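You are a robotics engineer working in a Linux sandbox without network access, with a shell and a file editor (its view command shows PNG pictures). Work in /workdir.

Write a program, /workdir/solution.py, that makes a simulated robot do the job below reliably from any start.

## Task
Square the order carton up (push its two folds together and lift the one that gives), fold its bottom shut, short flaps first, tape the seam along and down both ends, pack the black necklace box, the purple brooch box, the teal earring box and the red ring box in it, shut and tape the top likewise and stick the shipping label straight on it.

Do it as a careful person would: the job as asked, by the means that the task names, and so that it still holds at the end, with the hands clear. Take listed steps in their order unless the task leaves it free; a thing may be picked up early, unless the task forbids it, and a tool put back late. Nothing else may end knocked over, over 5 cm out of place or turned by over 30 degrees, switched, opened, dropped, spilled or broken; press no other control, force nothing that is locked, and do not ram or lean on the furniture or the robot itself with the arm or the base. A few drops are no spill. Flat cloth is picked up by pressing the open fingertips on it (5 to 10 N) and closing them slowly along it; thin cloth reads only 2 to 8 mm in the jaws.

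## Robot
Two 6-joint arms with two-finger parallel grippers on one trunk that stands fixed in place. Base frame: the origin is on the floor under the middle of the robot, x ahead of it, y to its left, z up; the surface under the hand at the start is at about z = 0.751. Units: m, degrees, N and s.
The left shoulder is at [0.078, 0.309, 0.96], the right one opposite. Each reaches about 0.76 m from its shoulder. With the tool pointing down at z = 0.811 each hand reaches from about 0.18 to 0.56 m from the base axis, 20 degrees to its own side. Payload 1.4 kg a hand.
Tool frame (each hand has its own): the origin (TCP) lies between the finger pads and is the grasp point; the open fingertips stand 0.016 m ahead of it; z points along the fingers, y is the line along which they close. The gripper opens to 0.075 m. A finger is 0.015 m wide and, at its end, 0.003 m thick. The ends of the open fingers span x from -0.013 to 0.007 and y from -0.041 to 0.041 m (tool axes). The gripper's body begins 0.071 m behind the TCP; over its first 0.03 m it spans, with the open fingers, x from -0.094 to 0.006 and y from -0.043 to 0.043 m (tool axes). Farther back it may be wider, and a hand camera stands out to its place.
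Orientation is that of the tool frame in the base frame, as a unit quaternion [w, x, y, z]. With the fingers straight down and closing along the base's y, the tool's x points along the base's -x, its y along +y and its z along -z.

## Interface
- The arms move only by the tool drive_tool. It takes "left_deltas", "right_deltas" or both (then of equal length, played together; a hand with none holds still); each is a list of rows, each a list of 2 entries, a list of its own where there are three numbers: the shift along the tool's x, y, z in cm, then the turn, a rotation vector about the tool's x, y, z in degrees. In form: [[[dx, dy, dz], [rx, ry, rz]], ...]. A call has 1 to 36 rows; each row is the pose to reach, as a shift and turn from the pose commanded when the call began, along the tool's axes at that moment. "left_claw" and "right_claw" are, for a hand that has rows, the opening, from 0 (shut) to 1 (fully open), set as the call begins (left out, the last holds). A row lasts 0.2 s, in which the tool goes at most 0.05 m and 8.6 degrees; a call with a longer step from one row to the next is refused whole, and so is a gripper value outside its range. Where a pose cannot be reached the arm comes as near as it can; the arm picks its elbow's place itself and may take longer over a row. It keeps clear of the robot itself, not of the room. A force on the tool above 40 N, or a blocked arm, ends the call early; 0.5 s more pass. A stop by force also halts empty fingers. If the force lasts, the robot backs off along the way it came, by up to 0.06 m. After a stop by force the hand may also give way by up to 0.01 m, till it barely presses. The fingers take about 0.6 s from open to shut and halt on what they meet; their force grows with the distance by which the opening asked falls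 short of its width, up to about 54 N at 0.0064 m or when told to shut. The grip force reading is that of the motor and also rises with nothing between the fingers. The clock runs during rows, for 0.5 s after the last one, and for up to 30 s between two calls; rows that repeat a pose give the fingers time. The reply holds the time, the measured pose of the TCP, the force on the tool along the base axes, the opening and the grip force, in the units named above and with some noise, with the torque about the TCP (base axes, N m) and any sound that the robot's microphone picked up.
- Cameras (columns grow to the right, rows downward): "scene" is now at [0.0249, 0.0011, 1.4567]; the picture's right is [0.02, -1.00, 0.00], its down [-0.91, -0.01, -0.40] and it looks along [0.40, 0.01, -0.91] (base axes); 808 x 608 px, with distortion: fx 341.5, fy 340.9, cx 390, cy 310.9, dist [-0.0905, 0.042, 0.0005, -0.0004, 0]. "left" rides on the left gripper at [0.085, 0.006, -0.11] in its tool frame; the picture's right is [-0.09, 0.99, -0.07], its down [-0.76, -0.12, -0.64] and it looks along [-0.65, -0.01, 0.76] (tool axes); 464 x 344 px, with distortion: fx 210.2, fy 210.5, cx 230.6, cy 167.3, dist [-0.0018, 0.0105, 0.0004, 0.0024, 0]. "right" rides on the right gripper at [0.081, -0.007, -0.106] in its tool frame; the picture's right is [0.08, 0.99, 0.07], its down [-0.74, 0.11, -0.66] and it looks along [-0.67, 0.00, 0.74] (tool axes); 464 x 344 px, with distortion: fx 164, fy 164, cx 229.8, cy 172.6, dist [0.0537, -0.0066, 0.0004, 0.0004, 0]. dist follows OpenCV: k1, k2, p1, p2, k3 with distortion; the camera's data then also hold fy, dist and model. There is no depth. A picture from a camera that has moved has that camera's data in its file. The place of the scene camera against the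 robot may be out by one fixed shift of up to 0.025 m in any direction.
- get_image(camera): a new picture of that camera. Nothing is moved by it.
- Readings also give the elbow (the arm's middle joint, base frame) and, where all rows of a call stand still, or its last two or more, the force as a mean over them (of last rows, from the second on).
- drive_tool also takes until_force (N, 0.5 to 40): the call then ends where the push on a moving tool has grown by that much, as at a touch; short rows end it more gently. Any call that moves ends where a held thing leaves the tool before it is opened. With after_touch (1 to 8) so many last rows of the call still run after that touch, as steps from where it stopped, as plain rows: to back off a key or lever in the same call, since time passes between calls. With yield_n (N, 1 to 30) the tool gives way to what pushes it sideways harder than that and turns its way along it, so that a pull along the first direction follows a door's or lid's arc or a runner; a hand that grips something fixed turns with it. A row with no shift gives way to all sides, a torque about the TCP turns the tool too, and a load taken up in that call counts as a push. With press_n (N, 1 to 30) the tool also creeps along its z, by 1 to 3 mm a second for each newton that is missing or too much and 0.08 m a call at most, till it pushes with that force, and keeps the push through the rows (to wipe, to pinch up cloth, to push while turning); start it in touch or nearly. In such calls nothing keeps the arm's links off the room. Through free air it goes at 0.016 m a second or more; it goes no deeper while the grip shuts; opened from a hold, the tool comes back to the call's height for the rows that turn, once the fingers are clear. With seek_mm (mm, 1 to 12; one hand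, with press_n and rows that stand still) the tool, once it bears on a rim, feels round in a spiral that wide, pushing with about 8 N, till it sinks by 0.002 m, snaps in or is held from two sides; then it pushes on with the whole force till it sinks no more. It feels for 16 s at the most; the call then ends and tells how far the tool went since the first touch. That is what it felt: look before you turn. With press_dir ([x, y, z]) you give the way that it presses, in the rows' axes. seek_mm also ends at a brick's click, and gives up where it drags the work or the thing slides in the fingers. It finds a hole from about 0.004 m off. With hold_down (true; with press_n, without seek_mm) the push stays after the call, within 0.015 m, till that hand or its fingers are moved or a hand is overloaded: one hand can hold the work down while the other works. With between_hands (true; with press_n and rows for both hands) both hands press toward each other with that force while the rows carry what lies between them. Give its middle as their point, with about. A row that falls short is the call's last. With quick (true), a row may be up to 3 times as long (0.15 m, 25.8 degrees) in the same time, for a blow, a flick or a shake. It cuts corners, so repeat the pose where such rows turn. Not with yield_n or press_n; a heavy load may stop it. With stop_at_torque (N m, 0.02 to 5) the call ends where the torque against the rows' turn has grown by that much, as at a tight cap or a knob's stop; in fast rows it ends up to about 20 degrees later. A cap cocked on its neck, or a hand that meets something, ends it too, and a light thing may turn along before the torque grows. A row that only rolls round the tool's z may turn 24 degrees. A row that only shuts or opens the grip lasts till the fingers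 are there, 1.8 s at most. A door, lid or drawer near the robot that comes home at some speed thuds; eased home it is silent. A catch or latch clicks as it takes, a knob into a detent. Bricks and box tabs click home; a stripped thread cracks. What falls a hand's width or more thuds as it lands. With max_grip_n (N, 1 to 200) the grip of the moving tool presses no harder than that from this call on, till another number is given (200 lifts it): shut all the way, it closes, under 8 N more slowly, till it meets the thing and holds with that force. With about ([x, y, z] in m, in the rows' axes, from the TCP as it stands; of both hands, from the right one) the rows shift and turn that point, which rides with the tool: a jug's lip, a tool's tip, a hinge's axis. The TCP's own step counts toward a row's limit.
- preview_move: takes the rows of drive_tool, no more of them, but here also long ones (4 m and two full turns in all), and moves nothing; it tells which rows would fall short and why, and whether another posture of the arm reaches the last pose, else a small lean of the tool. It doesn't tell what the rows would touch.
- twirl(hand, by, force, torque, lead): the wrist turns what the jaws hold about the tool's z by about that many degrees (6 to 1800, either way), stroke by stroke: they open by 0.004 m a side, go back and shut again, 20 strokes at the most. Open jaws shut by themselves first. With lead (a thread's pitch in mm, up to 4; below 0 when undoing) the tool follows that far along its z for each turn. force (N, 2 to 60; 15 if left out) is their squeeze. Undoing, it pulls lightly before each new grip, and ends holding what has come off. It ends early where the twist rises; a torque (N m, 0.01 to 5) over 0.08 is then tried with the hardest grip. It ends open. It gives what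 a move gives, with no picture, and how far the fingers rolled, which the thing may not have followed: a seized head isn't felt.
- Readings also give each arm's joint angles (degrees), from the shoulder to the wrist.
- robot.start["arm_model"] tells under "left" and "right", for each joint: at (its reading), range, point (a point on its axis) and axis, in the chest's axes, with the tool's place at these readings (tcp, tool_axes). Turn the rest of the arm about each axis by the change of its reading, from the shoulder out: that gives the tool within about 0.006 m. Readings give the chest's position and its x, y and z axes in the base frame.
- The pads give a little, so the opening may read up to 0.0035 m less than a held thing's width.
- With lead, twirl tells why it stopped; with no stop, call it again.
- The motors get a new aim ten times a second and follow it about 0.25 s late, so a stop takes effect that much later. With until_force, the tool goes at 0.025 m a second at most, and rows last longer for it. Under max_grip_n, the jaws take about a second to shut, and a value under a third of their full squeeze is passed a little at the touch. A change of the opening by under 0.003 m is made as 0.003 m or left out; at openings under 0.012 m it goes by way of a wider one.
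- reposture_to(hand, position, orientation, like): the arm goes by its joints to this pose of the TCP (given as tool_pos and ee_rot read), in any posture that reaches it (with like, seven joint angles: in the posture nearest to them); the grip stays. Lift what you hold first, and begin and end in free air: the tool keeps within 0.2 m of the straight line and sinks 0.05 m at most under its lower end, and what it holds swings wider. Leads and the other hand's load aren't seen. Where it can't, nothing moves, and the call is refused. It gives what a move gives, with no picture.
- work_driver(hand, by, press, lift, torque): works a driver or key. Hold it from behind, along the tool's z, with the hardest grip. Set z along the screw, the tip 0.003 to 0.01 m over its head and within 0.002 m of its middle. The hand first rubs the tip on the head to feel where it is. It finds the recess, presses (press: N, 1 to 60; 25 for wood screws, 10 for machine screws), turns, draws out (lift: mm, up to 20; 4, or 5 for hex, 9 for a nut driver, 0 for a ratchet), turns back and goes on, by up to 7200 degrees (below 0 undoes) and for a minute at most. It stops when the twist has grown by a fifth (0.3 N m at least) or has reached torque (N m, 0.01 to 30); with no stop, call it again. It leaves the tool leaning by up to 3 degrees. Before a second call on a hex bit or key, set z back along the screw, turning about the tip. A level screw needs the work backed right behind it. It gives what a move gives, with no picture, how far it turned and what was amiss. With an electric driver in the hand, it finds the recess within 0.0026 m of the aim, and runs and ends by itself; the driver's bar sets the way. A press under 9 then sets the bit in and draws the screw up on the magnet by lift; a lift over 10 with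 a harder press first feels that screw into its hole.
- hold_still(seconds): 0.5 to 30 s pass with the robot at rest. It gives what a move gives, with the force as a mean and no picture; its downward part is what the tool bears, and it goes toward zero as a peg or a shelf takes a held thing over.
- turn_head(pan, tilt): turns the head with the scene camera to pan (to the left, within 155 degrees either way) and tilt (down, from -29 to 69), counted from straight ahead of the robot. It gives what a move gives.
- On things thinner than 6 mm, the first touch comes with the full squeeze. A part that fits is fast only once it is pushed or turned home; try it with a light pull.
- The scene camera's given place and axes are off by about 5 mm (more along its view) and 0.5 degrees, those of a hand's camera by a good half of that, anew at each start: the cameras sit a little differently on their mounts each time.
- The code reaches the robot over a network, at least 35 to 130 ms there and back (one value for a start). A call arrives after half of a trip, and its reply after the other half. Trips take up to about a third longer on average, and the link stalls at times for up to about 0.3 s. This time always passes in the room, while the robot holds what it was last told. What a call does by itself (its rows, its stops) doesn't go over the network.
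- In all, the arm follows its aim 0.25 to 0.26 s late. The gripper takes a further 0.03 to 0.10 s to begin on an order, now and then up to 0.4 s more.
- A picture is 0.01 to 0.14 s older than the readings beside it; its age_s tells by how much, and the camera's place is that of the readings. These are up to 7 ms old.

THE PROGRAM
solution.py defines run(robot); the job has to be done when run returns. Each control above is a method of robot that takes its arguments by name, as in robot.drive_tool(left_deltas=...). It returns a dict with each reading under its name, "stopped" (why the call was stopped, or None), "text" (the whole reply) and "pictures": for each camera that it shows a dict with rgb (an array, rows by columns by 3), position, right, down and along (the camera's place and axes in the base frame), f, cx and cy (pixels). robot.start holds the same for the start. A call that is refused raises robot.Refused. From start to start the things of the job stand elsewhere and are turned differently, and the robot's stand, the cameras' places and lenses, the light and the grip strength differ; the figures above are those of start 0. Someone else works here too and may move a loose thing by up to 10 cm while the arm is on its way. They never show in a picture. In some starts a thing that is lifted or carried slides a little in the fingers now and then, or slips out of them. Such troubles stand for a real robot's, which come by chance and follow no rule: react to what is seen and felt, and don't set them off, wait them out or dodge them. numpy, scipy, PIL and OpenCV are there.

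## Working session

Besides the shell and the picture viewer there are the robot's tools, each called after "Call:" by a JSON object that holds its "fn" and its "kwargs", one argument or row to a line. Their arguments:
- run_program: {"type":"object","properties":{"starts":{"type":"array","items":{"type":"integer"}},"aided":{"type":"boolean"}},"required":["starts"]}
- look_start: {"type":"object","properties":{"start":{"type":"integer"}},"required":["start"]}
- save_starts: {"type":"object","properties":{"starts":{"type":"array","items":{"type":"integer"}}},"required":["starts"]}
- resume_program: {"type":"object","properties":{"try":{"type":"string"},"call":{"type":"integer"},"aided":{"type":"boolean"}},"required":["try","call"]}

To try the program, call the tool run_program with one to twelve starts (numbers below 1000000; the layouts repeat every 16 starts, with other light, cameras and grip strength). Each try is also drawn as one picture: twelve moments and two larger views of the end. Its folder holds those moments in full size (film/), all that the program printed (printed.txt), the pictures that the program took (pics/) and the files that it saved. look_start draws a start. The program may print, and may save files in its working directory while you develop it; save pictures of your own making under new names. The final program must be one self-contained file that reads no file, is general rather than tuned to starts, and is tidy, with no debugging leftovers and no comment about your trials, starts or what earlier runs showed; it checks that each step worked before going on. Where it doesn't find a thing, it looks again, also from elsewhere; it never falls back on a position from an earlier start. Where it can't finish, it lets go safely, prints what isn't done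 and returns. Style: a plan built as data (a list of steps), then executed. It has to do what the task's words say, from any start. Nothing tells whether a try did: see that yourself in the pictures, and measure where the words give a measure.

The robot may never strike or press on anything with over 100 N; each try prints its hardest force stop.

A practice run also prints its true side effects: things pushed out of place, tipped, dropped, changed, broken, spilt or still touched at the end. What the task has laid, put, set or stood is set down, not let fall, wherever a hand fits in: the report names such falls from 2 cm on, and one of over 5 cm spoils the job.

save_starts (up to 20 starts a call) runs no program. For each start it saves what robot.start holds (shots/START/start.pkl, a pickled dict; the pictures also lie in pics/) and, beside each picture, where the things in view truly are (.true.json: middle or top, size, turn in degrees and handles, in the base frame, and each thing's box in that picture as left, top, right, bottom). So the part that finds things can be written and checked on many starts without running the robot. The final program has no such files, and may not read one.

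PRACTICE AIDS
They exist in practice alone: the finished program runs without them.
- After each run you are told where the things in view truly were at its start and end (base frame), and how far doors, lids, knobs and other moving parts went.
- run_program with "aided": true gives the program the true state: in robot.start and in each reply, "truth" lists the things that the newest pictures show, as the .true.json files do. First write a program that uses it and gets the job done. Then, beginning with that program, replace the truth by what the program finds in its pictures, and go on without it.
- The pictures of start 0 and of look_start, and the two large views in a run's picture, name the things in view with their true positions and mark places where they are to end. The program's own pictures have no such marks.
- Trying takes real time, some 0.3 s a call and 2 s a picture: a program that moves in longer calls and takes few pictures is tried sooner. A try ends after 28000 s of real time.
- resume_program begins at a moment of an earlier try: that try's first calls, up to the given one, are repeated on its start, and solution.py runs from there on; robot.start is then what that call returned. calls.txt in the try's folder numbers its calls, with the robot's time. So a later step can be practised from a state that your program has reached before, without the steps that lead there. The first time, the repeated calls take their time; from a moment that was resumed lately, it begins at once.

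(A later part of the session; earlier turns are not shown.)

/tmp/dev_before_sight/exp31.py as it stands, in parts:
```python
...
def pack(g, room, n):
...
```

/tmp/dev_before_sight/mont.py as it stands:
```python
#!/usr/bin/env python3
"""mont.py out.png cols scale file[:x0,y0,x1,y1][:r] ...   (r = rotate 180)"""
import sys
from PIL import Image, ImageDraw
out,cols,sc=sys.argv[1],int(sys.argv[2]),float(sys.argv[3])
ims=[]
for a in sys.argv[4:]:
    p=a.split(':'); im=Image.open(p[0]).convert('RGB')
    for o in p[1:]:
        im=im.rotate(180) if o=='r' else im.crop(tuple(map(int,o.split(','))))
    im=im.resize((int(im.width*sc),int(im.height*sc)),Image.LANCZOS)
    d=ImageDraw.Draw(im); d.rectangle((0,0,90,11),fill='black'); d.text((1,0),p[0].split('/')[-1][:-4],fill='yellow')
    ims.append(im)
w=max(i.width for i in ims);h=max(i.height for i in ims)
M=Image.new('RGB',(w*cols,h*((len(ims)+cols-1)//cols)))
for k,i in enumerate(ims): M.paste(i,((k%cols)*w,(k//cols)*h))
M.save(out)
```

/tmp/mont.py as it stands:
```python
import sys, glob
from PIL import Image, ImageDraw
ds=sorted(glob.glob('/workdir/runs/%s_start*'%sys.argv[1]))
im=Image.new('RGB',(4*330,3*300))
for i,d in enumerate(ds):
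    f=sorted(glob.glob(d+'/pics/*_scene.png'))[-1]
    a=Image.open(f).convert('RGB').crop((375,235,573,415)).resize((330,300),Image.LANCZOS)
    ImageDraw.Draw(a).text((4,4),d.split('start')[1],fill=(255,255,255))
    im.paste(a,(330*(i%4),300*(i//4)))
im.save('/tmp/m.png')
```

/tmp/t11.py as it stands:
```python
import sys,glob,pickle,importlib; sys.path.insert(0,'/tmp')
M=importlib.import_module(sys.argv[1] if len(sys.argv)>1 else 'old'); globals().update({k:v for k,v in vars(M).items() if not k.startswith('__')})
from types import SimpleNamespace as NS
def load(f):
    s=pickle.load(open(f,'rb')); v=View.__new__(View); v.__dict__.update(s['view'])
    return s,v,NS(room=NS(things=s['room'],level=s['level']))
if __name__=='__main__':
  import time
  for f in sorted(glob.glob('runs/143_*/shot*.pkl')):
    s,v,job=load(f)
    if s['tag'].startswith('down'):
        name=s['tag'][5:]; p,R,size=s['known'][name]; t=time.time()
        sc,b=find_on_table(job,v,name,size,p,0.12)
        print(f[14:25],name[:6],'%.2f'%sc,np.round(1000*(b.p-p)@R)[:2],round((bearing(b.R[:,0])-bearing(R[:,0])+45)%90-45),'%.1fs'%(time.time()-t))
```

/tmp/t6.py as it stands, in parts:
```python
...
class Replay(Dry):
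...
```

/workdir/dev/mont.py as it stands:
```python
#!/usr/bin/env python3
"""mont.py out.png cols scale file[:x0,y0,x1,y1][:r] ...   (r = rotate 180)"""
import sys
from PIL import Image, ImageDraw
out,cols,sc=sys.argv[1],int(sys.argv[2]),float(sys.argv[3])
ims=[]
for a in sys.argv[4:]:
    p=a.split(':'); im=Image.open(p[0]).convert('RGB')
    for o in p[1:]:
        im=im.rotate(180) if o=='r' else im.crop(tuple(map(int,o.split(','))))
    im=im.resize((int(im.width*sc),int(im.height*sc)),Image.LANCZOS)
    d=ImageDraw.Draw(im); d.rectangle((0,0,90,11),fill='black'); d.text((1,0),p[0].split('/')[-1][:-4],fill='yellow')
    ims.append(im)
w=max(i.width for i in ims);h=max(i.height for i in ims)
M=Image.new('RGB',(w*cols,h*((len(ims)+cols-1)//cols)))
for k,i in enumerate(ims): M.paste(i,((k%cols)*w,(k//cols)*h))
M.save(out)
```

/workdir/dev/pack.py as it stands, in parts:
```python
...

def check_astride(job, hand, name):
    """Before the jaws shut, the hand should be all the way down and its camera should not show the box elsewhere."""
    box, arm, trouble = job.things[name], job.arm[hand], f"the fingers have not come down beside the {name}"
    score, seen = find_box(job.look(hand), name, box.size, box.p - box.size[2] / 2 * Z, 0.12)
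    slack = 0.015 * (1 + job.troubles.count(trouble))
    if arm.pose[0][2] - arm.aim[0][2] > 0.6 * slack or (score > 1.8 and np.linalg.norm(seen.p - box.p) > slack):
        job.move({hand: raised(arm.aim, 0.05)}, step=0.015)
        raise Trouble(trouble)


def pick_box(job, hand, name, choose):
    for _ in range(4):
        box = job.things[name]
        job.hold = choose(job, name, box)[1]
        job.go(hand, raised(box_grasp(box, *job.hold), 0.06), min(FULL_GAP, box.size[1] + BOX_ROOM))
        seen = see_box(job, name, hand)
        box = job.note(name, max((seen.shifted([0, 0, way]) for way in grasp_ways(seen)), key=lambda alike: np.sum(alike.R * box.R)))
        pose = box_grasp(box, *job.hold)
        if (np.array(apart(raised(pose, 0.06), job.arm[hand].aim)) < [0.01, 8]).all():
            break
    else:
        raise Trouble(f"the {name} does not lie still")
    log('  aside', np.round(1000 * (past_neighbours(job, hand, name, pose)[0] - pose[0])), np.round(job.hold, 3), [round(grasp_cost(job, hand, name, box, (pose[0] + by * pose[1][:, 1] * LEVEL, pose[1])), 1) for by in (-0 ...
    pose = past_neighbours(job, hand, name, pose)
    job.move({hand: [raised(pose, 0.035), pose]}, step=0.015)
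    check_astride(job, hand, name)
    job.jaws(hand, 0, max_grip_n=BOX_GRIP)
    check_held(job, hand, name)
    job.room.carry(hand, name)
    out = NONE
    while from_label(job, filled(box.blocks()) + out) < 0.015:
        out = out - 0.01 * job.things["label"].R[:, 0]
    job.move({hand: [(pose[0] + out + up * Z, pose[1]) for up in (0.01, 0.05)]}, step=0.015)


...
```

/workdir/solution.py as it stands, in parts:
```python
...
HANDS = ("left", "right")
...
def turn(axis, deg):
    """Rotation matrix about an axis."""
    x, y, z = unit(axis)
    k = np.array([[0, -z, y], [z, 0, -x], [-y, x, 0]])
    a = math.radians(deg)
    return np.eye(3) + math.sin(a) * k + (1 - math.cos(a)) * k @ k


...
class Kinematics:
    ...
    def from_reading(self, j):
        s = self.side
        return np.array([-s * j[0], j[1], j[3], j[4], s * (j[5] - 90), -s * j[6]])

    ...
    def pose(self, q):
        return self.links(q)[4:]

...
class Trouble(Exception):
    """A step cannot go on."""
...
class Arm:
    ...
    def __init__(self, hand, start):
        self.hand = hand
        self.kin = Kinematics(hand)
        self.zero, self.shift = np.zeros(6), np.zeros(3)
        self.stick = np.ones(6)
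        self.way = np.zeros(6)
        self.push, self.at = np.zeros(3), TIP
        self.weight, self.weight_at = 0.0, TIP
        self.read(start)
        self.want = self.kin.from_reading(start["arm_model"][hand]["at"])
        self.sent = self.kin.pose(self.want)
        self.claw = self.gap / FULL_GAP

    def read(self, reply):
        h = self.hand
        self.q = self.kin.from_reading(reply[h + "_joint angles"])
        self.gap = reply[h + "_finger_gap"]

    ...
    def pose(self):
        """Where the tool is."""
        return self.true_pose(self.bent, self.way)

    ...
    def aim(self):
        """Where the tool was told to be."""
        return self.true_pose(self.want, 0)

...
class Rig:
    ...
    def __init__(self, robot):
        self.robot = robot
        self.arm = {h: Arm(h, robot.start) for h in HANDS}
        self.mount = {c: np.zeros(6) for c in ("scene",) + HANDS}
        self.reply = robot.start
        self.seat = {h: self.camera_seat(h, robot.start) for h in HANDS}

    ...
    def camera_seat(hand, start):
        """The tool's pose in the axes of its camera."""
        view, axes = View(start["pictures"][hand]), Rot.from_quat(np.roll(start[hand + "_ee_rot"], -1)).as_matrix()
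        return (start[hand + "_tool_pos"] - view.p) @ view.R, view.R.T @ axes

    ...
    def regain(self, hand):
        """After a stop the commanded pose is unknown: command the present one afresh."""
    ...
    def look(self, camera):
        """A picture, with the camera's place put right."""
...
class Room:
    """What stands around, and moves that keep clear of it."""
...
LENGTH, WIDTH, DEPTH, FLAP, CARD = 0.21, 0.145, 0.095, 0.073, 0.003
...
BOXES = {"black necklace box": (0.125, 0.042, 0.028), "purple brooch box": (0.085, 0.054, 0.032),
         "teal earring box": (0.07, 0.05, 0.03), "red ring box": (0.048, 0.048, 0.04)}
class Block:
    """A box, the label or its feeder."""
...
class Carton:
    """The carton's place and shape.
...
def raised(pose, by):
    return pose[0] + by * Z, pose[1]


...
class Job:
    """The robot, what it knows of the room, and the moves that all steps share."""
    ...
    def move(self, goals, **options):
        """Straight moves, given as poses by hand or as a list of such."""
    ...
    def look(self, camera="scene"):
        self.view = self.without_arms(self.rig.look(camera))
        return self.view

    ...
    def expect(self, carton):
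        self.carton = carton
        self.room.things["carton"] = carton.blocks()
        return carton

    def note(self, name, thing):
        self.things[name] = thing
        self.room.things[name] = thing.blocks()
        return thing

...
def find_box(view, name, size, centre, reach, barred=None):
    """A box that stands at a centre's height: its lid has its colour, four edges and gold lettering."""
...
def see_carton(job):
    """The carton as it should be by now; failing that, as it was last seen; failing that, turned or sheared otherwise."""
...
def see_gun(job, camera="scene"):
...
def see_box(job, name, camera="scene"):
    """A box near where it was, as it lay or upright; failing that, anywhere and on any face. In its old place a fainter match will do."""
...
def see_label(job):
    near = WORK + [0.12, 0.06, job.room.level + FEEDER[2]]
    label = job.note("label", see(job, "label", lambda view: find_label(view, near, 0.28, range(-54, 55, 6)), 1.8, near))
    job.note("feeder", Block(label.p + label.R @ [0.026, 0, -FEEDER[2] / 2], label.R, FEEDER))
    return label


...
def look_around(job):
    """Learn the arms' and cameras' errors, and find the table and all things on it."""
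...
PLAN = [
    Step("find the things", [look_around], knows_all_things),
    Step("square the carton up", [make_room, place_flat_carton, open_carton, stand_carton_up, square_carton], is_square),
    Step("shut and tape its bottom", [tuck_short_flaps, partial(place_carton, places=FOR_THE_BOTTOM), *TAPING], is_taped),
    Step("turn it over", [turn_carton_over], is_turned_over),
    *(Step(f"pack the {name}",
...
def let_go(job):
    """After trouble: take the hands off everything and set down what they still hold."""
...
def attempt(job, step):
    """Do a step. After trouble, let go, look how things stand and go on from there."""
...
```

View /tmp/m1.png

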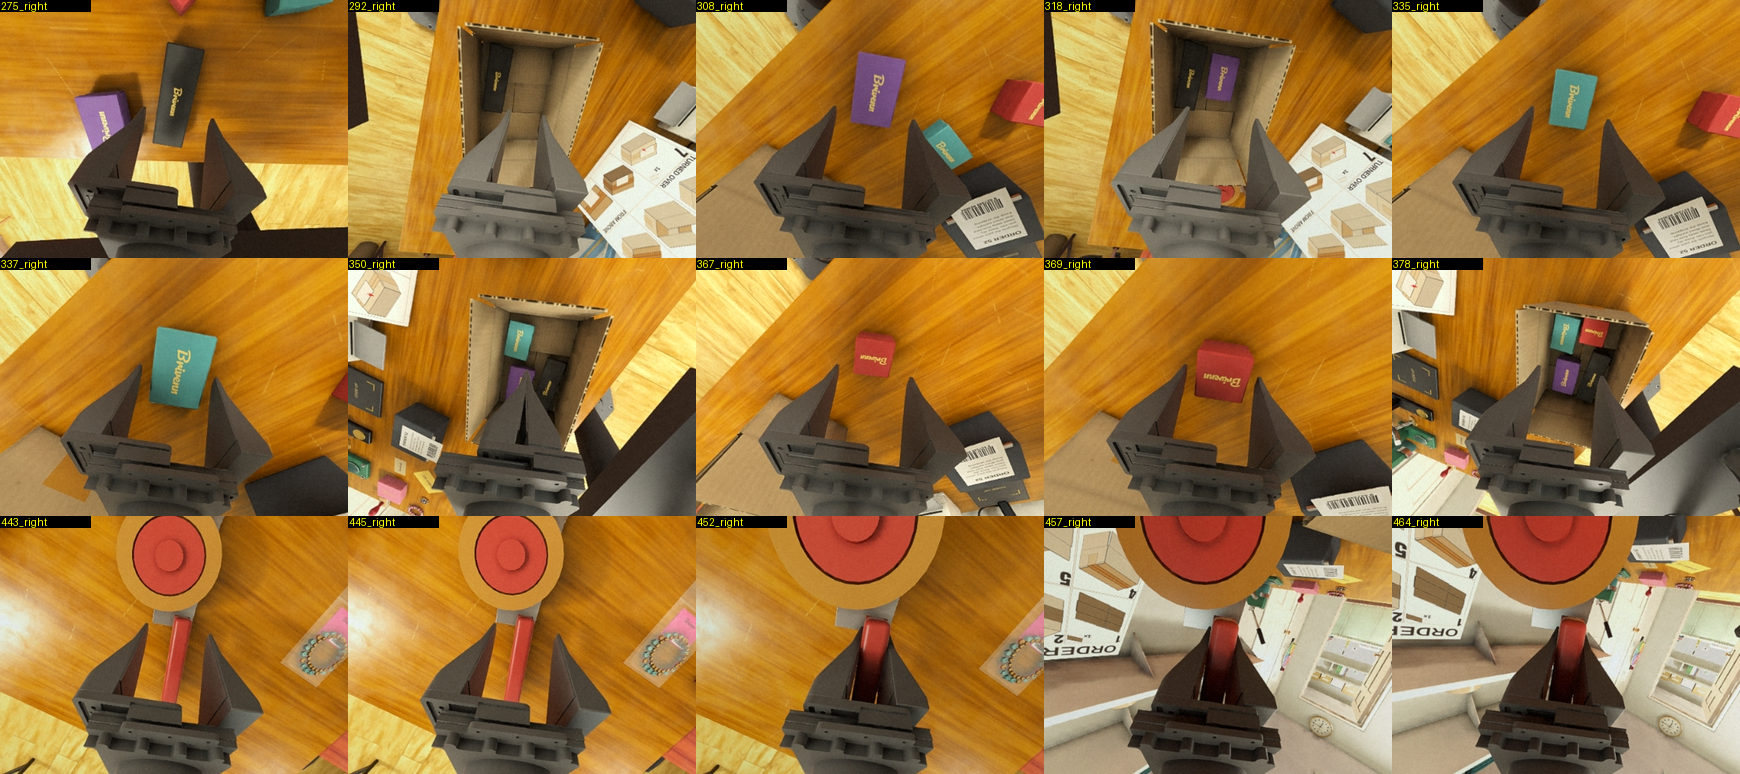

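```bash
cd /workdir && sed -n 979,1012p dev/final_145.txt; grep -n "^def is_turned_over" -A5 dev/final_145.txt; grep -n "^def is_taped" -A8 dev/final_145.txt;  grep -n "stick" dev/calib.py
```

```text
class Carton:
    """The carton's place and shape.

    Its x runs along the long walls and its z toward the end being worked on (end 0).
    Sides 0 and 2 are the long ones. Flap angles count inward from straight on.
    """

    def __init__(self, p, R, skew=90.0, flaps=0.0):
        self.p, self.R, self.skew = np.array(p, float), R, skew
        self.flaps = np.zeros((2, 4)) + flaps

    @property
    def place(self):
        return np.array([*self.p[:2], bearing(self.R[:, 0])])

    @property
    def lid(self):
        """The middle of the shut flaps' upper face."""
        return self.p + (DEPTH / 2 + 0.002) * Z

    def moved(self, x, y, yaw):
        return Carton([x, y, self.p[2]], turn(Z, yaw - bearing(self.R[:, 0])) @ self.R, self.skew, self.flaps)

    def shifted(self, x):
        """Changed in place (x, y, yaw), skew and the angles of four flaps."""
        return self.sheared(max(self.skew + x[3], 1.5)).moved(*self.place + x[:3]).folded(*self.flaps[0] + x[4:])

    def folded(self, *angles):
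        return Carton(self.p, self.R, self.skew, [angles, self.flaps[1]])

    def sheared(self, skew):
        """With the walls at another angle, side 0 staying where it is."""
        new = Carton(self.p, self.R, skew, self.flaps)
        return Carton(self.p + self.corners()[0] - new.corners()[0], self.R, skew, self.flaps)
1864:def is_turned_over(job):
1865-    return job.carton.flaps[1].min() > 45
1866-
1867-
1868-def turn_carton_over(job):
1869-    """Clamp the carton between two fingertips, lift it so that it swings round, and lay it on its taped end."""
2309:def is_taped(job):
2310-    carton = see_carton(job)
2311-    return taped(job.view, carton, job.tints) > 0.8 and not job.strip_unfinished
2312-
2313-
2314-def put_gun_back(job):
2315-    if not see_held_gun(job):
2316-        job.fallen.add("gun")
2317-    arm, home, held = job.arm["right"], job.gun_home, job.held
```

```bash
cd /workdir && cp dev/final_145.txt /tmp/old.py && cat > /tmp/t14.py <<'E'
import sys; sys.path.insert(0,'/tmp')
from t6 import *
job=Job(Replay('runs/140_start7178')); job.park=lambda *a:None; look_around(job)
L=lambda a:np.array(a).tolist()
st=dict(arm={h:(L(a.zero),L(a.shift)) for h,a in job.arm.items()},mount={k:L(v) for k,v in job.rig.mount.items()},seat={k:[L(x) for x in v] for k,v in job.rig.seat.items()},
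  level=float(job.room.level),back=L(job.room.things['back']),tints=L(job.tints))
src=open('dev/final_145.txt').read().replace('self.kin.from_reading(start["arm_model"][hand]["at"])','self.q').replace('self.seat = {h: self.camera_seat(h, robot.start) for h in HANDS}','pass')
open('dev/inject147.txt','w').write(src+'''

_ST = %r


def run(robot):
    job = Job(robot)
    A = np.array
    for h, (zero, shift) in _ST["arm"].items():
        job.arm[h].zero, job.arm[h].shift = A(zero), A(shift)
        job.rig.regain(h)
    job.rig.mount = {k: A(v) for k, v in _ST["mount"].items()}
    job.rig.seat = {k: tuple(map(A, v)) for k, v in _ST["seat"].items()}
    job.room = Room(job.rig, _ST["level"])
    job.room.things["back"] = list(A(_ST["back"]))
    job.tints = A(_ST["tints"])
    job.expect(job.note("carton", Carton([0.42, -0.324, job.room.level + DEPTH / 2 + 0.002], turn(Z, -83), 90, [[0] * 4, [90] * 4])))
    name = "black necklace box"
    job.note(name, Block([0.399, 0.118, job.room.level + 0.014], turn(Z, 165), BOXES[name]))
    first = job.arm["right"].pose[0][2] < 0.85
    if first:
        view = job.look("right")
        score, seen = find_box(view, name, job.things[name].size, job.things[name].p - 0.014 * Z, 0.12)
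        print("picture:", score, seen.p)
        job.move({"right": raised(job.arm["right"].aim, -0.022)})
        try:
            check_astride(job, "right", name)
        except Trouble as t:
            print("caught:", t)
    let_go(job)
    see_label(job); see_gun(job); see_carton(job)
    for n in BOXES:
        b = see_box(job, n); print(n, b.p.round(3), b.size)
    for step in PLAN[4:5] if first else PLAN[4:]:
        print(step.what, attempt(job, step))
'''%st)
E
python3 /tmp/t14.py && cp dev/inject147.txt solution.py
```

```text
(no output)
```

Call:
{"fn": "resume_program", "kwargs": {
  "try": "140_start7178",
  "call": 245
}}

```text
start 7178: the program ran to its end; ended at 522 s after 41 calls; force stops 0; side effects: none; picture: runs/147_start7178/film.png
truly, at the start (base frame, m): order carton middle [0.531, -0.232, 0.758], turned -111.0 degrees; black necklace box middle [0.4, 0.118, 0.77], turned 75.0 degrees; order carton inside top [0.492, -0.217, 0.832], turned -111.0 degrees; purple brooch box middle [0.342, -0.016, 0.772], turned 149.0 degrees; teal earring box middle [0.52, -0.013, 0.771], turned -88.0 degrees; red ring box middle [0.525, 0.101, 0.776], turned -51.0 degrees; shipping label middle [0.628, -0.027, 0.831], turned -96.0 degrees; order carton back bottom flap middle [0.399, -0.336, 0.766], turned to 0.0 degrees (shut 90.0, open 0.0); order carton front bottom flap middle [0.452, -0.201, 0.758], turned to 0.0 degrees (shut 90.0, open 0.0); order carton left bottom flap middle [0.468, -0.172, 0.764], turned to 0.0 degrees (shut 90.0, open 0.0); order carton back wall middle [0.478, -0.367, 0.766], turned to 178.0 degrees (shut 90.0, open 0.0); order carton left wall middle [0.543, -0.202, 0.764], turned to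 2.0 degrees (shut 90.0, open 0.0); order carton back top flap middle [0.556, -0.398, 0.766], turned to 0.0 degrees (shut 90.0, open 0.0); order carton front top flap middle [0.609, -0.263, 0.758], turned to 0.0 degrees (shut 90.0, open 0.0); order carton left top flap middle [0.618, -0.232, 0.764], turned to 0.0 degrees (shut 90.0, open 0.0); flower brooch middle [0.639, 0.374, 0.761], turned 174.0 degrees
truly, at the end (base frame, m): order carton middle [0.358, -0.338, 0.805], turned 100.0 degrees; black necklace box middle [0.385, -0.292, 0.776], turned 179.0 degrees; purple brooch box middle [0.374, 0.212, 0.772], turned -90.0 degrees; teal earring box middle [0.52, -0.013, 0.771], turned -88.0 degrees; red ring box middle [0.525, 0.101, 0.776], turned -51.0 degrees; shipping label middle [0.628, -0.027, 0.831], turned -96.0 degrees; order carton front top flap middle [0.357, -0.338, 0.889], turned to -1.0 degrees (shut 90.0, open 0.0); order carton left top flap middle [0.449, -0.426, 0.886], turned to 0.0 degrees (shut 90.0, open 0.0); order carton left wall middle [0.449, -0.426, 0.805], turned to 87.3 degrees (shut 90.0, open 0.0); order carton left bottom flap middle [0.441, -0.391, 0.761], turned to 89.9 degrees (shut 90.0, open 0.0); order carton back top flap middle [0.501, -0.305, 0.889], turned to 1.5 degrees (shut 90.0, open 0.0); order carton right top flap middle [0.411, -0.218, 0.886], turned to 1.2 degrees (shut 90.0, open 0.0); red tape gun middle [0.504, -0.578, 0.785], turned 17.0 degrees; order carton back wall middle [0.502, -0.305, 0.805], turned to 92.7 degrees (shut 90.0, open 0.0); order carton back bottom flap middle [0.466, -0.312, 0.758], turned to 90.2 degrees (shut 90.0, open 0.0); order carton right wall middle [0.411, -0.217, 0.805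], turned to 87.3 degrees (shut 90.0, open 0.0)
truly, parts that move: order carton back bottom flap turns from 90 (shut) to 0 (open) degrees: 0 at the start, 0 to 90.3 on the way, 90.2 at the end; order carton front bottom flap turns from 90 (shut) to 0 (open) degrees: 0 at the start, 0 to 90.2 on the way, 90.2 at the end; order carton left bottom flap turns from 90 (shut) to 0 (open) degrees: 0 at the start, 0 to 90 on the way, 89.9 at the end; order carton back wall turns from 90 (shut) to 0 (open) degrees: 178 at the start, 92.7 to 178 on the way, 92.7 at the end; order carton left wall turns from 90 (shut) to 0 (open) degrees: 2 at the start, 2 to 87.3 on the way, 87.3 at the end; order carton back top flap turns from 90 (shut) to 0 (open) degrees: 0 at the start, -1.5 to 1.7 on the way, 1.5 at the end; order carton front top flap turns from 90 (shut) to 0 (open) degrees: 0 at the start, -1 to 0 on the way, -1 at the end; order carton left top flap turns from 90 (shut) to 0 (open) degrees: 0 at the start, 0 to 0 on the way, 0 at the end
picture: 1.9340208113327322 [0.27779539 0.10881583 0.7676    ]
caught: the fingers have not come down beside the black necklace box
black necklace box [0.358 0.077 0.768] [0.125 0.042 0.028]
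purple brooch box [0.373 0.212 0.77 ] [0.085 0.054 0.032]
teal earring box [ 0.516 -0.014  0.769] [0.07 0.05 0.03]
red ring box [0.521 0.1   0.774] [0.048 0.048 0.04 ]
pack the black necklace box True
```

Call:
{"fn": "resume_program", "kwargs": {
  "try": "140_start7178",
  "call": 251
}}

```text
start 7178: the program ran to its end; ended at 962 s after 283 calls; force stops 0; side effects: none; picture: runs/148_start7178/film.png
truly, at the start (base frame, m): order carton middle [0.531, -0.232, 0.758], turned -111.0 degrees; black necklace box middle [0.4, 0.118, 0.77], turned 75.0 degrees; order carton inside top [0.492, -0.217, 0.832], turned -111.0 degrees; purple brooch box middle [0.342, -0.016, 0.772], turned 149.0 degrees; teal earring box middle [0.52, -0.013, 0.771], turned -88.0 degrees; red ring box middle [0.525, 0.101, 0.776], turned -51.0 degrees; shipping label middle [0.628, -0.027, 0.831], turned -96.0 degrees; order carton back bottom flap middle [0.399, -0.336, 0.766], turned to 0.0 degrees (shut 90.0, open 0.0); order carton front bottom flap middle [0.452, -0.201, 0.758], turned to 0.0 degrees (shut 90.0, open 0.0); order carton left bottom flap middle [0.468, -0.172, 0.764], turned to 0.0 degrees (shut 90.0, open 0.0); order carton back wall middle [0.478, -0.367, 0.766], turned to 178.0 degrees (shut 90.0, open 0.0); order carton left wall middle [0.543, -0.202, 0.764], turned to 2.0 degrees (shut 90.0, open 0.0); order carton back top flap middle [0.556, -0.398, 0.766], turned to 0.0 degrees (shut 90.0, open 0.0); order carton front top flap middle [0.609, -0.263, 0.758], turned to 0.0 degrees (shut 90.0, open 0.0); order carton left top flap middle [0.618, -0.232, 0.764], turned to 0.0 degrees (shut 90.0, open 0.0); flower brooch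 middle [0.639, 0.374, 0.761], turned 174.0 degrees
truly, at the end (base frame, m): order carton middle [0.405, -0.265, 0.805], turned 133.0 degrees; red ring box middle [0.492, -0.276, 0.782], turned 42.0 degrees; shipping label middle [0.439, -0.233, 0.854], turned -137.0 degrees; order carton front top flap middle [0.432, -0.24, 0.852], turned to 90.3 degrees (shut 90.0, open 0.0); red tape gun middle [0.502, -0.576, 0.785], turned 16.0 degrees; order carton left top flap middle [0.503, -0.265, 0.849], turned to 90.0 degrees (shut 90.0, open 0.0); order carton left wall middle [0.529, -0.291, 0.805], turned to 87.3 degrees (shut 90.0, open 0.0); order carton right top flap middle [0.411, -0.16, 0.849], turned to 90.0 degrees (shut 90.0, open 0.0); flower brooch middle [0.639, 0.374, 0.761], turned 174.0 degrees; order carton back top flap middle [0.482, -0.185, 0.852], turned to 90.3 degrees (shut 90.0, open 0.0); bead bracelet middle [0.67, 0.471, 0.762]; order carton right wall middle [0.385, -0.134, 0.805], turned to 87.3 degrees (shut 90.0, open 0.0); order slip middle [0.635, 0.253, 0.756], turned -50.0 degrees
truly, parts that move: order carton back bottom flap turns from 90 (shut) to 0 (open) degrees: 0 at the start, 0 to 90.3 on the way, 90 at the end; order carton front bottom flap turns from 90 (shut) to 0 (open) degrees: 0 at the start, 0 to 90.2 on the way, 90 at the end; order carton left bottom flap turns from 90 (shut) to 0 (open) degrees: 0 at the start, 0 to 90 on the way, 89.8 at the end; order carton back wall turns from 90 (shut) to 0 (open) degrees: 178 at the start, 92.6 to 178 on the way, 92.7 at the end; order carton left wall turns from 90 (shut) to 0 (open) degrees: 2 at the start, 2 to 87.3 on the way, 87.3 at the end; order carton back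 top flap turns from 90 (shut) to 0 (open) degrees: 0 at the start, -3.1 to 90.3 on the way, 90.3 at the end; order carton front top flap turns from 90 (shut) to 0 (open) degrees: 0 at the start, -1 to 90.3 on the way, 90.3 at the end; order carton left top flap turns from 90 (shut) to 0 (open) degrees: 0 at the start, 0 to 128.5 on the way, 90 at the end
black necklace box [0.362 0.091 0.775] [0.125 0.028 0.042]
purple brooch box [0.373 0.212 0.77 ] [0.085 0.054 0.032]
teal earring box [ 0.516 -0.014  0.769] [0.07 0.05 0.03]
red ring box [0.521 0.1   0.774] [0.048 0.048 0.04 ]
pack the black necklace box True
pack the purple brooch box True
pack the teal earring box True
pack the red ring box True
shut and tape its top True
stick the shipping label on it True
leave the tape gun as it lay True
```

```bash
cd /workdir && cp dev/final_139.txt solution.py; ls -d runs/*_start7178 | tail -2
```

```text
runs/147_start7178
runs/148_start7178
```

```bash
cd /workdir; ./final.sh; cmp solution.py dev/final_145.txt && echo "solution = final_145"; d=runs/148_start7178; ls $d/pics | grep right.png | tr '\n' ' '; python3 dev/mont.py /tmp/m1.png 5 0.75 $(ls $d/pics/*right.png | sed -n '2p;3p;6p;12p') $(ls $d/pics/*scene.png | tail -1):240,110,704,454
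```

```text
undefined set()
unused set() set()
2783 lines; longest 148
solution = final_145
306_right.png 308_right.png 324_right.png 350_right.png 352_right.png 361_right.png 378_right.png 380_right.png 393_right.png 410_right.png 412_right.png 421_right.png 486_right.png 493_right.png 498_right.png 505_right.png 515_right.png 518_right.png 530_right.png 
```

View /tmp/m1.png

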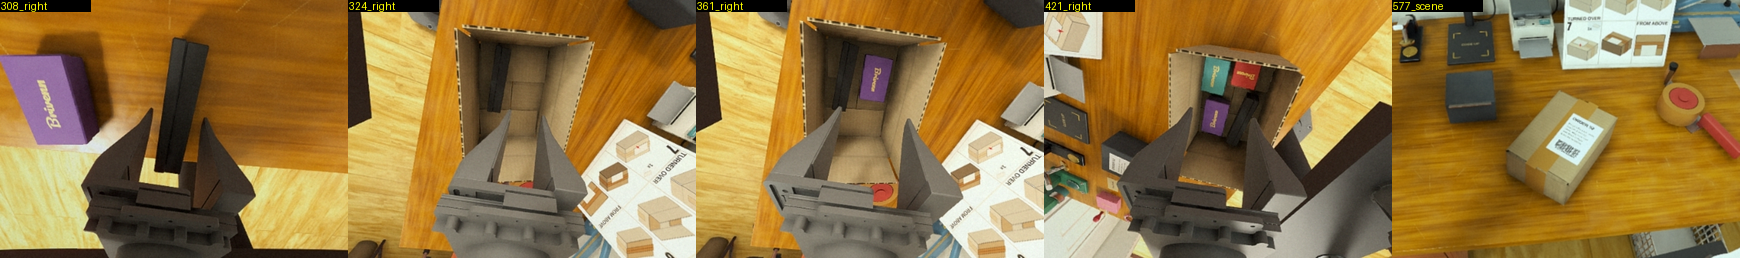

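```bash
cd /workdir && python3 - <<'E'
s=open('dev/pack.py').read()
i=s.index('def check_astride'); j=s.index('def pick_box')
s=s[:i]+'''def check_astride(job, hand, name):
    """Before the jaws shut, the hand should be all the way down and its camera should not show the box elsewhere."""
    box, arm, trouble = job.things[name], job.arm[hand], f"the fingers have not come down beside the {name}"
    view, slack = job.look(hand), 1 + job.troubles.count(trouble)
    here, anywhere = (find_box(view, name, box.size, box.p - box.size[2] / 2 * Z, reach)[0] for reach in (0.012, 0.12))
    if arm.pose[0][2] > arm.aim[0][2] + 0.009 * slack or anywhere > here + 0.5 * slack:
        job.move({hand: raised(arm.aim, 0.05)}, step=0.015)
        raise Trouble(trouble)


'''+s[j:]
open('dev/pack.py','w').write(s)
E
./final.sh; cp solution.py dev/final_149.txt; cp solution.py /tmp/old.py; cat > /tmp/t15.py <<'E'
import sys; sys.path.insert(0,'/tmp')
from t11 import *
same=[];caught=[]
for f in sorted(glob.glob('runs/14[34]_*/shot*.pkl')):
    s,v,job=load(f)
    if s['tag'].startswith('down'):
        name=s['tag'][5:]; p,R,size=s['known'][name]
        d=lambda q: np.diff([find_box(v,name,size,q-size[2]/2*Z,r)[0] for r in (0.012,0.12)])[0]
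        same.append(d(p)); caught+=[d(p+R@o)>0.5 for o in ([0.045,0,0],[-0.045,0,0],[0,0.05,0])]
print('unmoved: largest lead %.2f of %d; moved: caught %d of %d'%(max(same),len(same),sum(caught),len(caught)))
E
python3 /tmp/t15.py
```

```text
undefined set()
unused set() set()
2783 lines; longest 148
unmoved: largest lead 0.45 of 33; moved: caught 98 of 99
```

```bash
cd /workdir && ls runs | grep -E 'start8[0-9]{3}$'; cmp solution.py dev/final_149.txt && echo ready
```

```text
ready
```

Call:
{"fn": "run_program", "kwargs": {
  "starts": [8000,8018,8036,8053,8070,8088,8106,8123,8140,8157,8174,8191]
}}

```text
start 8000: the program ran to its end; ended at 935 s after 512 calls; force stops 0; side effects: none; picture: runs/149_start8000/film.png
truly, at the start (base frame, m): order carton middle [0.407, -0.197, 0.753], turned -122.0 degrees; black necklace box middle [0.35, 0.165, 0.765], turned 89.0 degrees; order carton inside top [0.371, -0.175, 0.827], turned -122.0 degrees; purple brooch box middle [0.334, 0.034, 0.767], turned 172.0 degrees; teal earring box middle [0.469, 0.064, 0.766], turned -102.0 degrees; red ring box middle [0.47, 0.169, 0.771], turned -96.0 degrees; shipping label middle [0.589, 0.061, 0.826], turned -97.0 degrees; order carton left bottom flap middle [0.355, -0.127, 0.759], turned to 0.0 degrees (shut 90.0, open 0.0); order carton front bottom flap middle [0.335, -0.153, 0.753], turned to 0.0 degrees (shut 90.0, open 0.0); order carton left wall middle [0.424, -0.169, 0.759], turned to 2.0 degrees (shut 90.0, open 0.0); order carton back bottom flap middle [0.259, -0.276, 0.761], turned to 0.0 degrees (shut 90.0, open 0.0); order carton back wall middle [0.331, -0.321, 0.761], turned to 178.0 degrees (shut 90.0, open 0.0);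 order carton left top flap middle [0.493, -0.212, 0.759], turned to 0.0 degrees (shut 90.0, open 0.0); order carton front top flap middle [0.479, -0.241, 0.753], turned to 0.0 degrees (shut 90.0, open 0.0); order carton back top flap middle [0.403, -0.365, 0.761], turned to 0.0 degrees (shut 90.0, open 0.0); order slip middle [0.59, 0.346, 0.752], turned -51.0 degrees
truly, at the end (base frame, m): order carton middle [0.404, -0.267, 0.8], turned 134.0 degrees; red ring box middle [0.491, -0.271, 0.777], turned 135.0 degrees; shipping label middle [0.44, -0.234, 0.849], turned -136.0 degrees; red tape gun middle [0.44, -0.511, 0.78], turned 22.0 degrees; order carton front top flap middle [0.431, -0.242, 0.847], turned to 90.3 degrees (shut 90.0, open 0.0); order slip middle [0.59, 0.346, 0.752], turned -51.0 degrees; order carton left top flap middle [0.503, -0.265, 0.844], turned to 90.0 degrees (shut 90.0, open 0.0); flower brooch middle [0.607, 0.462, 0.756], turned 173.0 degrees; order carton left wall middle [0.529, -0.29, 0.8], turned to 87.3 degrees (shut 90.0, open 0.0); order carton right top flap middle [0.408, -0.162, 0.844], turned to 90.0 degrees (shut 90.0, open 0.0); bracelet sleeve middle [0.523, -0.737, 0.757], turned -97.0 degrees; order carton back top flap middle [0.48, -0.185, 0.847], turned to 90.3 degrees (shut 90.0, open 0.0); bead bracelet middle [0.639, 0.559, 0.757]
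truly, parts that move: order carton left bottom flap turns from 90 (shut) to 0 (open) degrees: 0 at the start, 0 to 164.6 on the way, 89.9 at the end; order carton front bottom flap turns from 90 (shut) to 0 (open) degrees: 0 at the start, -4.6 to 90.4 on the way, 90 at the end; order carton left wall turns from 90 (shut) to 0 (open) degrees: 2 at the start, 2 to 135 on the way, 87.3 at the end; order carton back bottom flap turns from 90 (shut) to 0 (open) degrees: 0 at the start, -6.9 to 90.3 on the way, 90 at the end; order carton back wall turns from 90 (shut) to 0 (open) degrees: 178 at the start, 45 to 178 on the way, 92.7 at the end; order carton left top flap turns from 90 (shut) to 0 (open) degrees: 0 at the start, -0.1 to 128.6 on the way, 90 at the end; order carton front top flap turns from 90 (shut) to 0 (open) degrees: 0 at the start, -1.1 to 90.3 on the way, 90.3 at the end; order carton back top flap turns from 90 (shut) to 0 (open) degrees: 0 at the start, -3.5 to 90.3 on the way, 90.3 at the end
The order is packed, taped and labelled.

start 8018: the program ran to its end; ended at 938 s after 527 calls; force stops 0; side effects: none; picture: runs/149_start8018/film.png
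truly, at the start (base frame, m): order carton middle [0.402, -0.263, 0.756], turned -14.0 degrees; black necklace box middle [0.342, 0.07, 0.769], turned -110.0 degrees; order carton inside top [0.392, -0.304, 0.83], turned -14.0 degrees; purple brooch box middle [0.332, -0.029, 0.771], turned 73.0 degrees; teal earring box middle [0.425, -0.071, 0.77], turned -86.0 degrees; red ring box middle [0.472, 0.055, 0.775], turned -76.0 degrees; shipping label middle [0.575, -0.05, 0.83], turned -101.0 degrees; order carton left wall middle [0.37, -0.255, 0.762], turned to 2.0 degrees (shut 90.0, open 0.0); order carton left bottom flap middle [0.351, -0.333, 0.762], turned to 0.0 degrees (shut 90.0, open 0.0); order carton left top flap middle [0.389, -0.177, 0.762], turned to 0.0 degrees (shut 90.0, open 0.0); order carton front bottom flap middle [0.381, -0.345, 0.756], turned to 0.0 degrees (shut 90.0, open 0.0); order carton front top flap middle [0.422, -0.181, 0.756], turned to 0.0 degrees (shut 90.0, open 0.0); flower brooch middle [0.557, 0.351, 0.76], turned 176.0 degrees; bead bracelet middle [0.583, 0.449, 0.761]; order carton back wall middle [0.542, -0.298, 0.765], turned to 178.0 degrees (shut 90.0, open 0.0); order slip middle [0.557, 0.229, 0.755], turned -62.0 degrees
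truly, at the end (base frame, m): order carton middle [0.402, -0.264, 0.804], turned 133.0 degrees; order carton inside top [0.456, -0.214, 0.762], turned 133.0 degrees; red ring box middle [0.487, -0.269, 0.781], turned 135.0 degrees; shipping label middle [0.441, -0.233, 0.853], turned -138.0 degrees; red tape gun middle [0.428, -0.606, 0.784], turned 15.0 degrees; flower brooch middle [0.557, 0.351, 0.76], turned 176.0 degrees; order carton front top flap middle [0.429, -0.239, 0.851], turned to 90.3 degrees (shut 90.0, open 0.0); bead bracelet middle [0.583, 0.449, 0.761]; order carton left top flap middle [0.501, -0.264, 0.848], turned to 90.0 degrees (shut 90.0, open 0.0); order slip middle [0.557, 0.229, 0.755], turned -62.0 degrees; order carton left wall middle [0.527, -0.289, 0.804], turned to 87.3 degrees (shut 90.0, open 0.0); order carton right top flap middle [0.408, -0.159, 0.848], turned to 90.0 degrees (shut 90.0, open 0.0); order carton back top flap middle [0.479, -0.184, 0.851], turned to 90.3 degrees (shut 90.0, open 0.0); gift box lid middle [0.686, 0.337, 0.782], turned 179.0 degrees; order carton right wall middle [0.381, -0.134, 0.804], turned to 87.3 degrees (shut 90.0, open 0.0)
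truly, parts that move: order carton left wall turns from 90 (shut) to 0 (open) degrees: 2 at the start, 2 to 135 on the way, 87.3 at the end; order carton left bottom flap turns from 90 (shut) to 0 (open) degrees: 0 at the start, -1 to 164.7 on the way, 89.9 at the end; order carton left top flap turns from 90 (shut) to 0 (open) degrees: 0 at the start, -0.1 to 128.6 on the way, 90 at the end; order carton front bottom flap turns from 90 (shut) to 0 (open) degrees: 0 at the start, -1.2 to 90.4 on the way, 90 at the end; order carton front top flap turns from 90 (shut) to 0 (open) degrees: 0 at the start, -0.8 to 90.3 on the way, 90.3 at the end; order carton back wall turns from 90 (shut) to 0 (open) degrees: 178 at the start, 45 to 178 on the way, 92.7 at the end; order carton back top flap turns from 90 (shut) to 0 (open) degrees: 0 at the start, -3.2 to 90.3 on the way, 90.3 at the end; order carton right top flap turns from 90 (shut) to 0 (open) degrees: -0 at the start, -0 to 137.3 on the way, 90 at the end
The order is packed, taped and labelled.

start 8036: the program ran to its end; ended at 1034 s after 535 calls; force stops 0; side effects: none; picture: runs/149_start8036/film.png
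truly, at the start (base frame, m): order carton middle [0.477, -0.191, 0.746], turned -85.0 degrees; black necklace box middle [0.321, 0.123, 0.758], turned 115.0 degrees; order carton inside top [0.435, -0.195, 0.82], turned -85.0 degrees; purple brooch box middle [0.253, 0.003, 0.76], turned 168.0 degrees; teal earring box middle [0.393, 0.051, 0.759], turned -87.0 degrees; red ring box middle [0.445, 0.149, 0.764], turned -36.0 degrees; shipping label middle [0.531, 0.06, 0.82], turned -84.0 degrees; flower brooch middle [0.46, 0.455, 0.749], turned -174.0 degrees; order carton left bottom flap middle [0.393, -0.166, 0.752], turned to 0.0 degrees (shut 90.0, open 0.0); order slip middle [0.482, 0.333, 0.745], turned -69.0 degrees; order carton front bottom flap middle [0.393, -0.199, 0.746], turned to 0.0 degrees (shut 90.0, open 0.0); bead bracelet middle [0.469, 0.557, 0.751]; order carton left wall middle [0.474, -0.159, 0.752], turned to 2.0 degrees (shut 90.0, open 0.0); order carton back bottom flap middle [0.407, -0.343, 0.754], turned to 0.0 degrees (shut 90.0, open 0.0); gift box lid middle [0.589, 0.464, 0.771], turned -171.0 degrees; gift box middle [0.589, 0.464, 0.759], turned -171.0 degrees
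truly, at the end (base frame, m): order carton middle [0.402, -0.266, 0.793], turned 134.0 degrees; order carton inside top [0.455, -0.215, 0.751], turned 134.0 degrees; red ring box middle [0.488, -0.274, 0.771], turned 135.0 degrees; shipping label middle [0.434, -0.232, 0.842], turned -136.0 degrees; flower brooch middle [0.46, 0.455, 0.749], turned -174.0 degrees; order slip middle [0.482, 0.333, 0.745], turned -69.0 degrees; bead bracelet middle [0.469, 0.557, 0.751]; red tape gun middle [0.495, -0.516, 0.773], turned 29.0 degrees; gift box lid middle [0.589, 0.464, 0.771], turned -171.0 degrees; order carton front top flap middle [0.429, -0.241, 0.841], turned to 90.3 degrees (shut 90.0, open 0.0); gift box middle [0.589, 0.464, 0.759], turned -171.0 degrees; order carton left top flap middle [0.501, -0.264, 0.837], turned to 90.0 degrees (shut 90.0, open 0.0); hang tag middle [0.603, 0.34, 0.745], turned -79.0 degrees; paid stamp middle [0.607, 0.581, 0.78], turned -84.0 degrees; order carton left wall middle [0.528, -0.289, 0.793], turned to 87.7 degrees (shut 90.0, open 0.0); order carton right top flap middle [0.406, -0.162, 0.837], turned to 90.0 degrees (shut 90.0, open 0.0)
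truly, parts that move: order carton left bottom flap turns from 90 (shut) to 0 (open) degrees: 0 at the start, -0.1 to 164.5 on the way, 89.9 at the end; order carton front bottom flap turns from 90 (shut) to 0 (open) degrees: 0 at the start, -0.3 to 90.4 on the way, 90 at the end; order carton left wall turns from 90 (shut) to 0 (open) degrees: 2 at the start, 2 to 135 on the way, 87.7 at the end; order carton back bottom flap turns from 90 (shut) to 0 (open) degrees: 0 at the start, -5.4 to 90.3 on the way, 90 at the end; order carton left top flap turns from 90 (shut) to 0 (open) degrees: 0 at the start, 0 to 128.6 on the way, 90 at the end; order carton front top flap turns from 90 (shut) to 0 (open) degrees: 0 at the start, -2.2 to 90.3 on the way, 90.3 at the end; order carton back wall turns from 90 (shut) to 0 (open) degrees: 178 at the start, 45 to 178 on the way, 92.3 at the end; eyelet press lever turns from 0 (shut) to 50 (open) degrees: -0 at the start, -0 to -0 on the way, -0 at the end
The order is packed, taped and labelled.

start 8053: the program ran to its end; ended at 960 s after 535 calls; force stops 0; side effects: none; picture: runs/149_start8053/film.png
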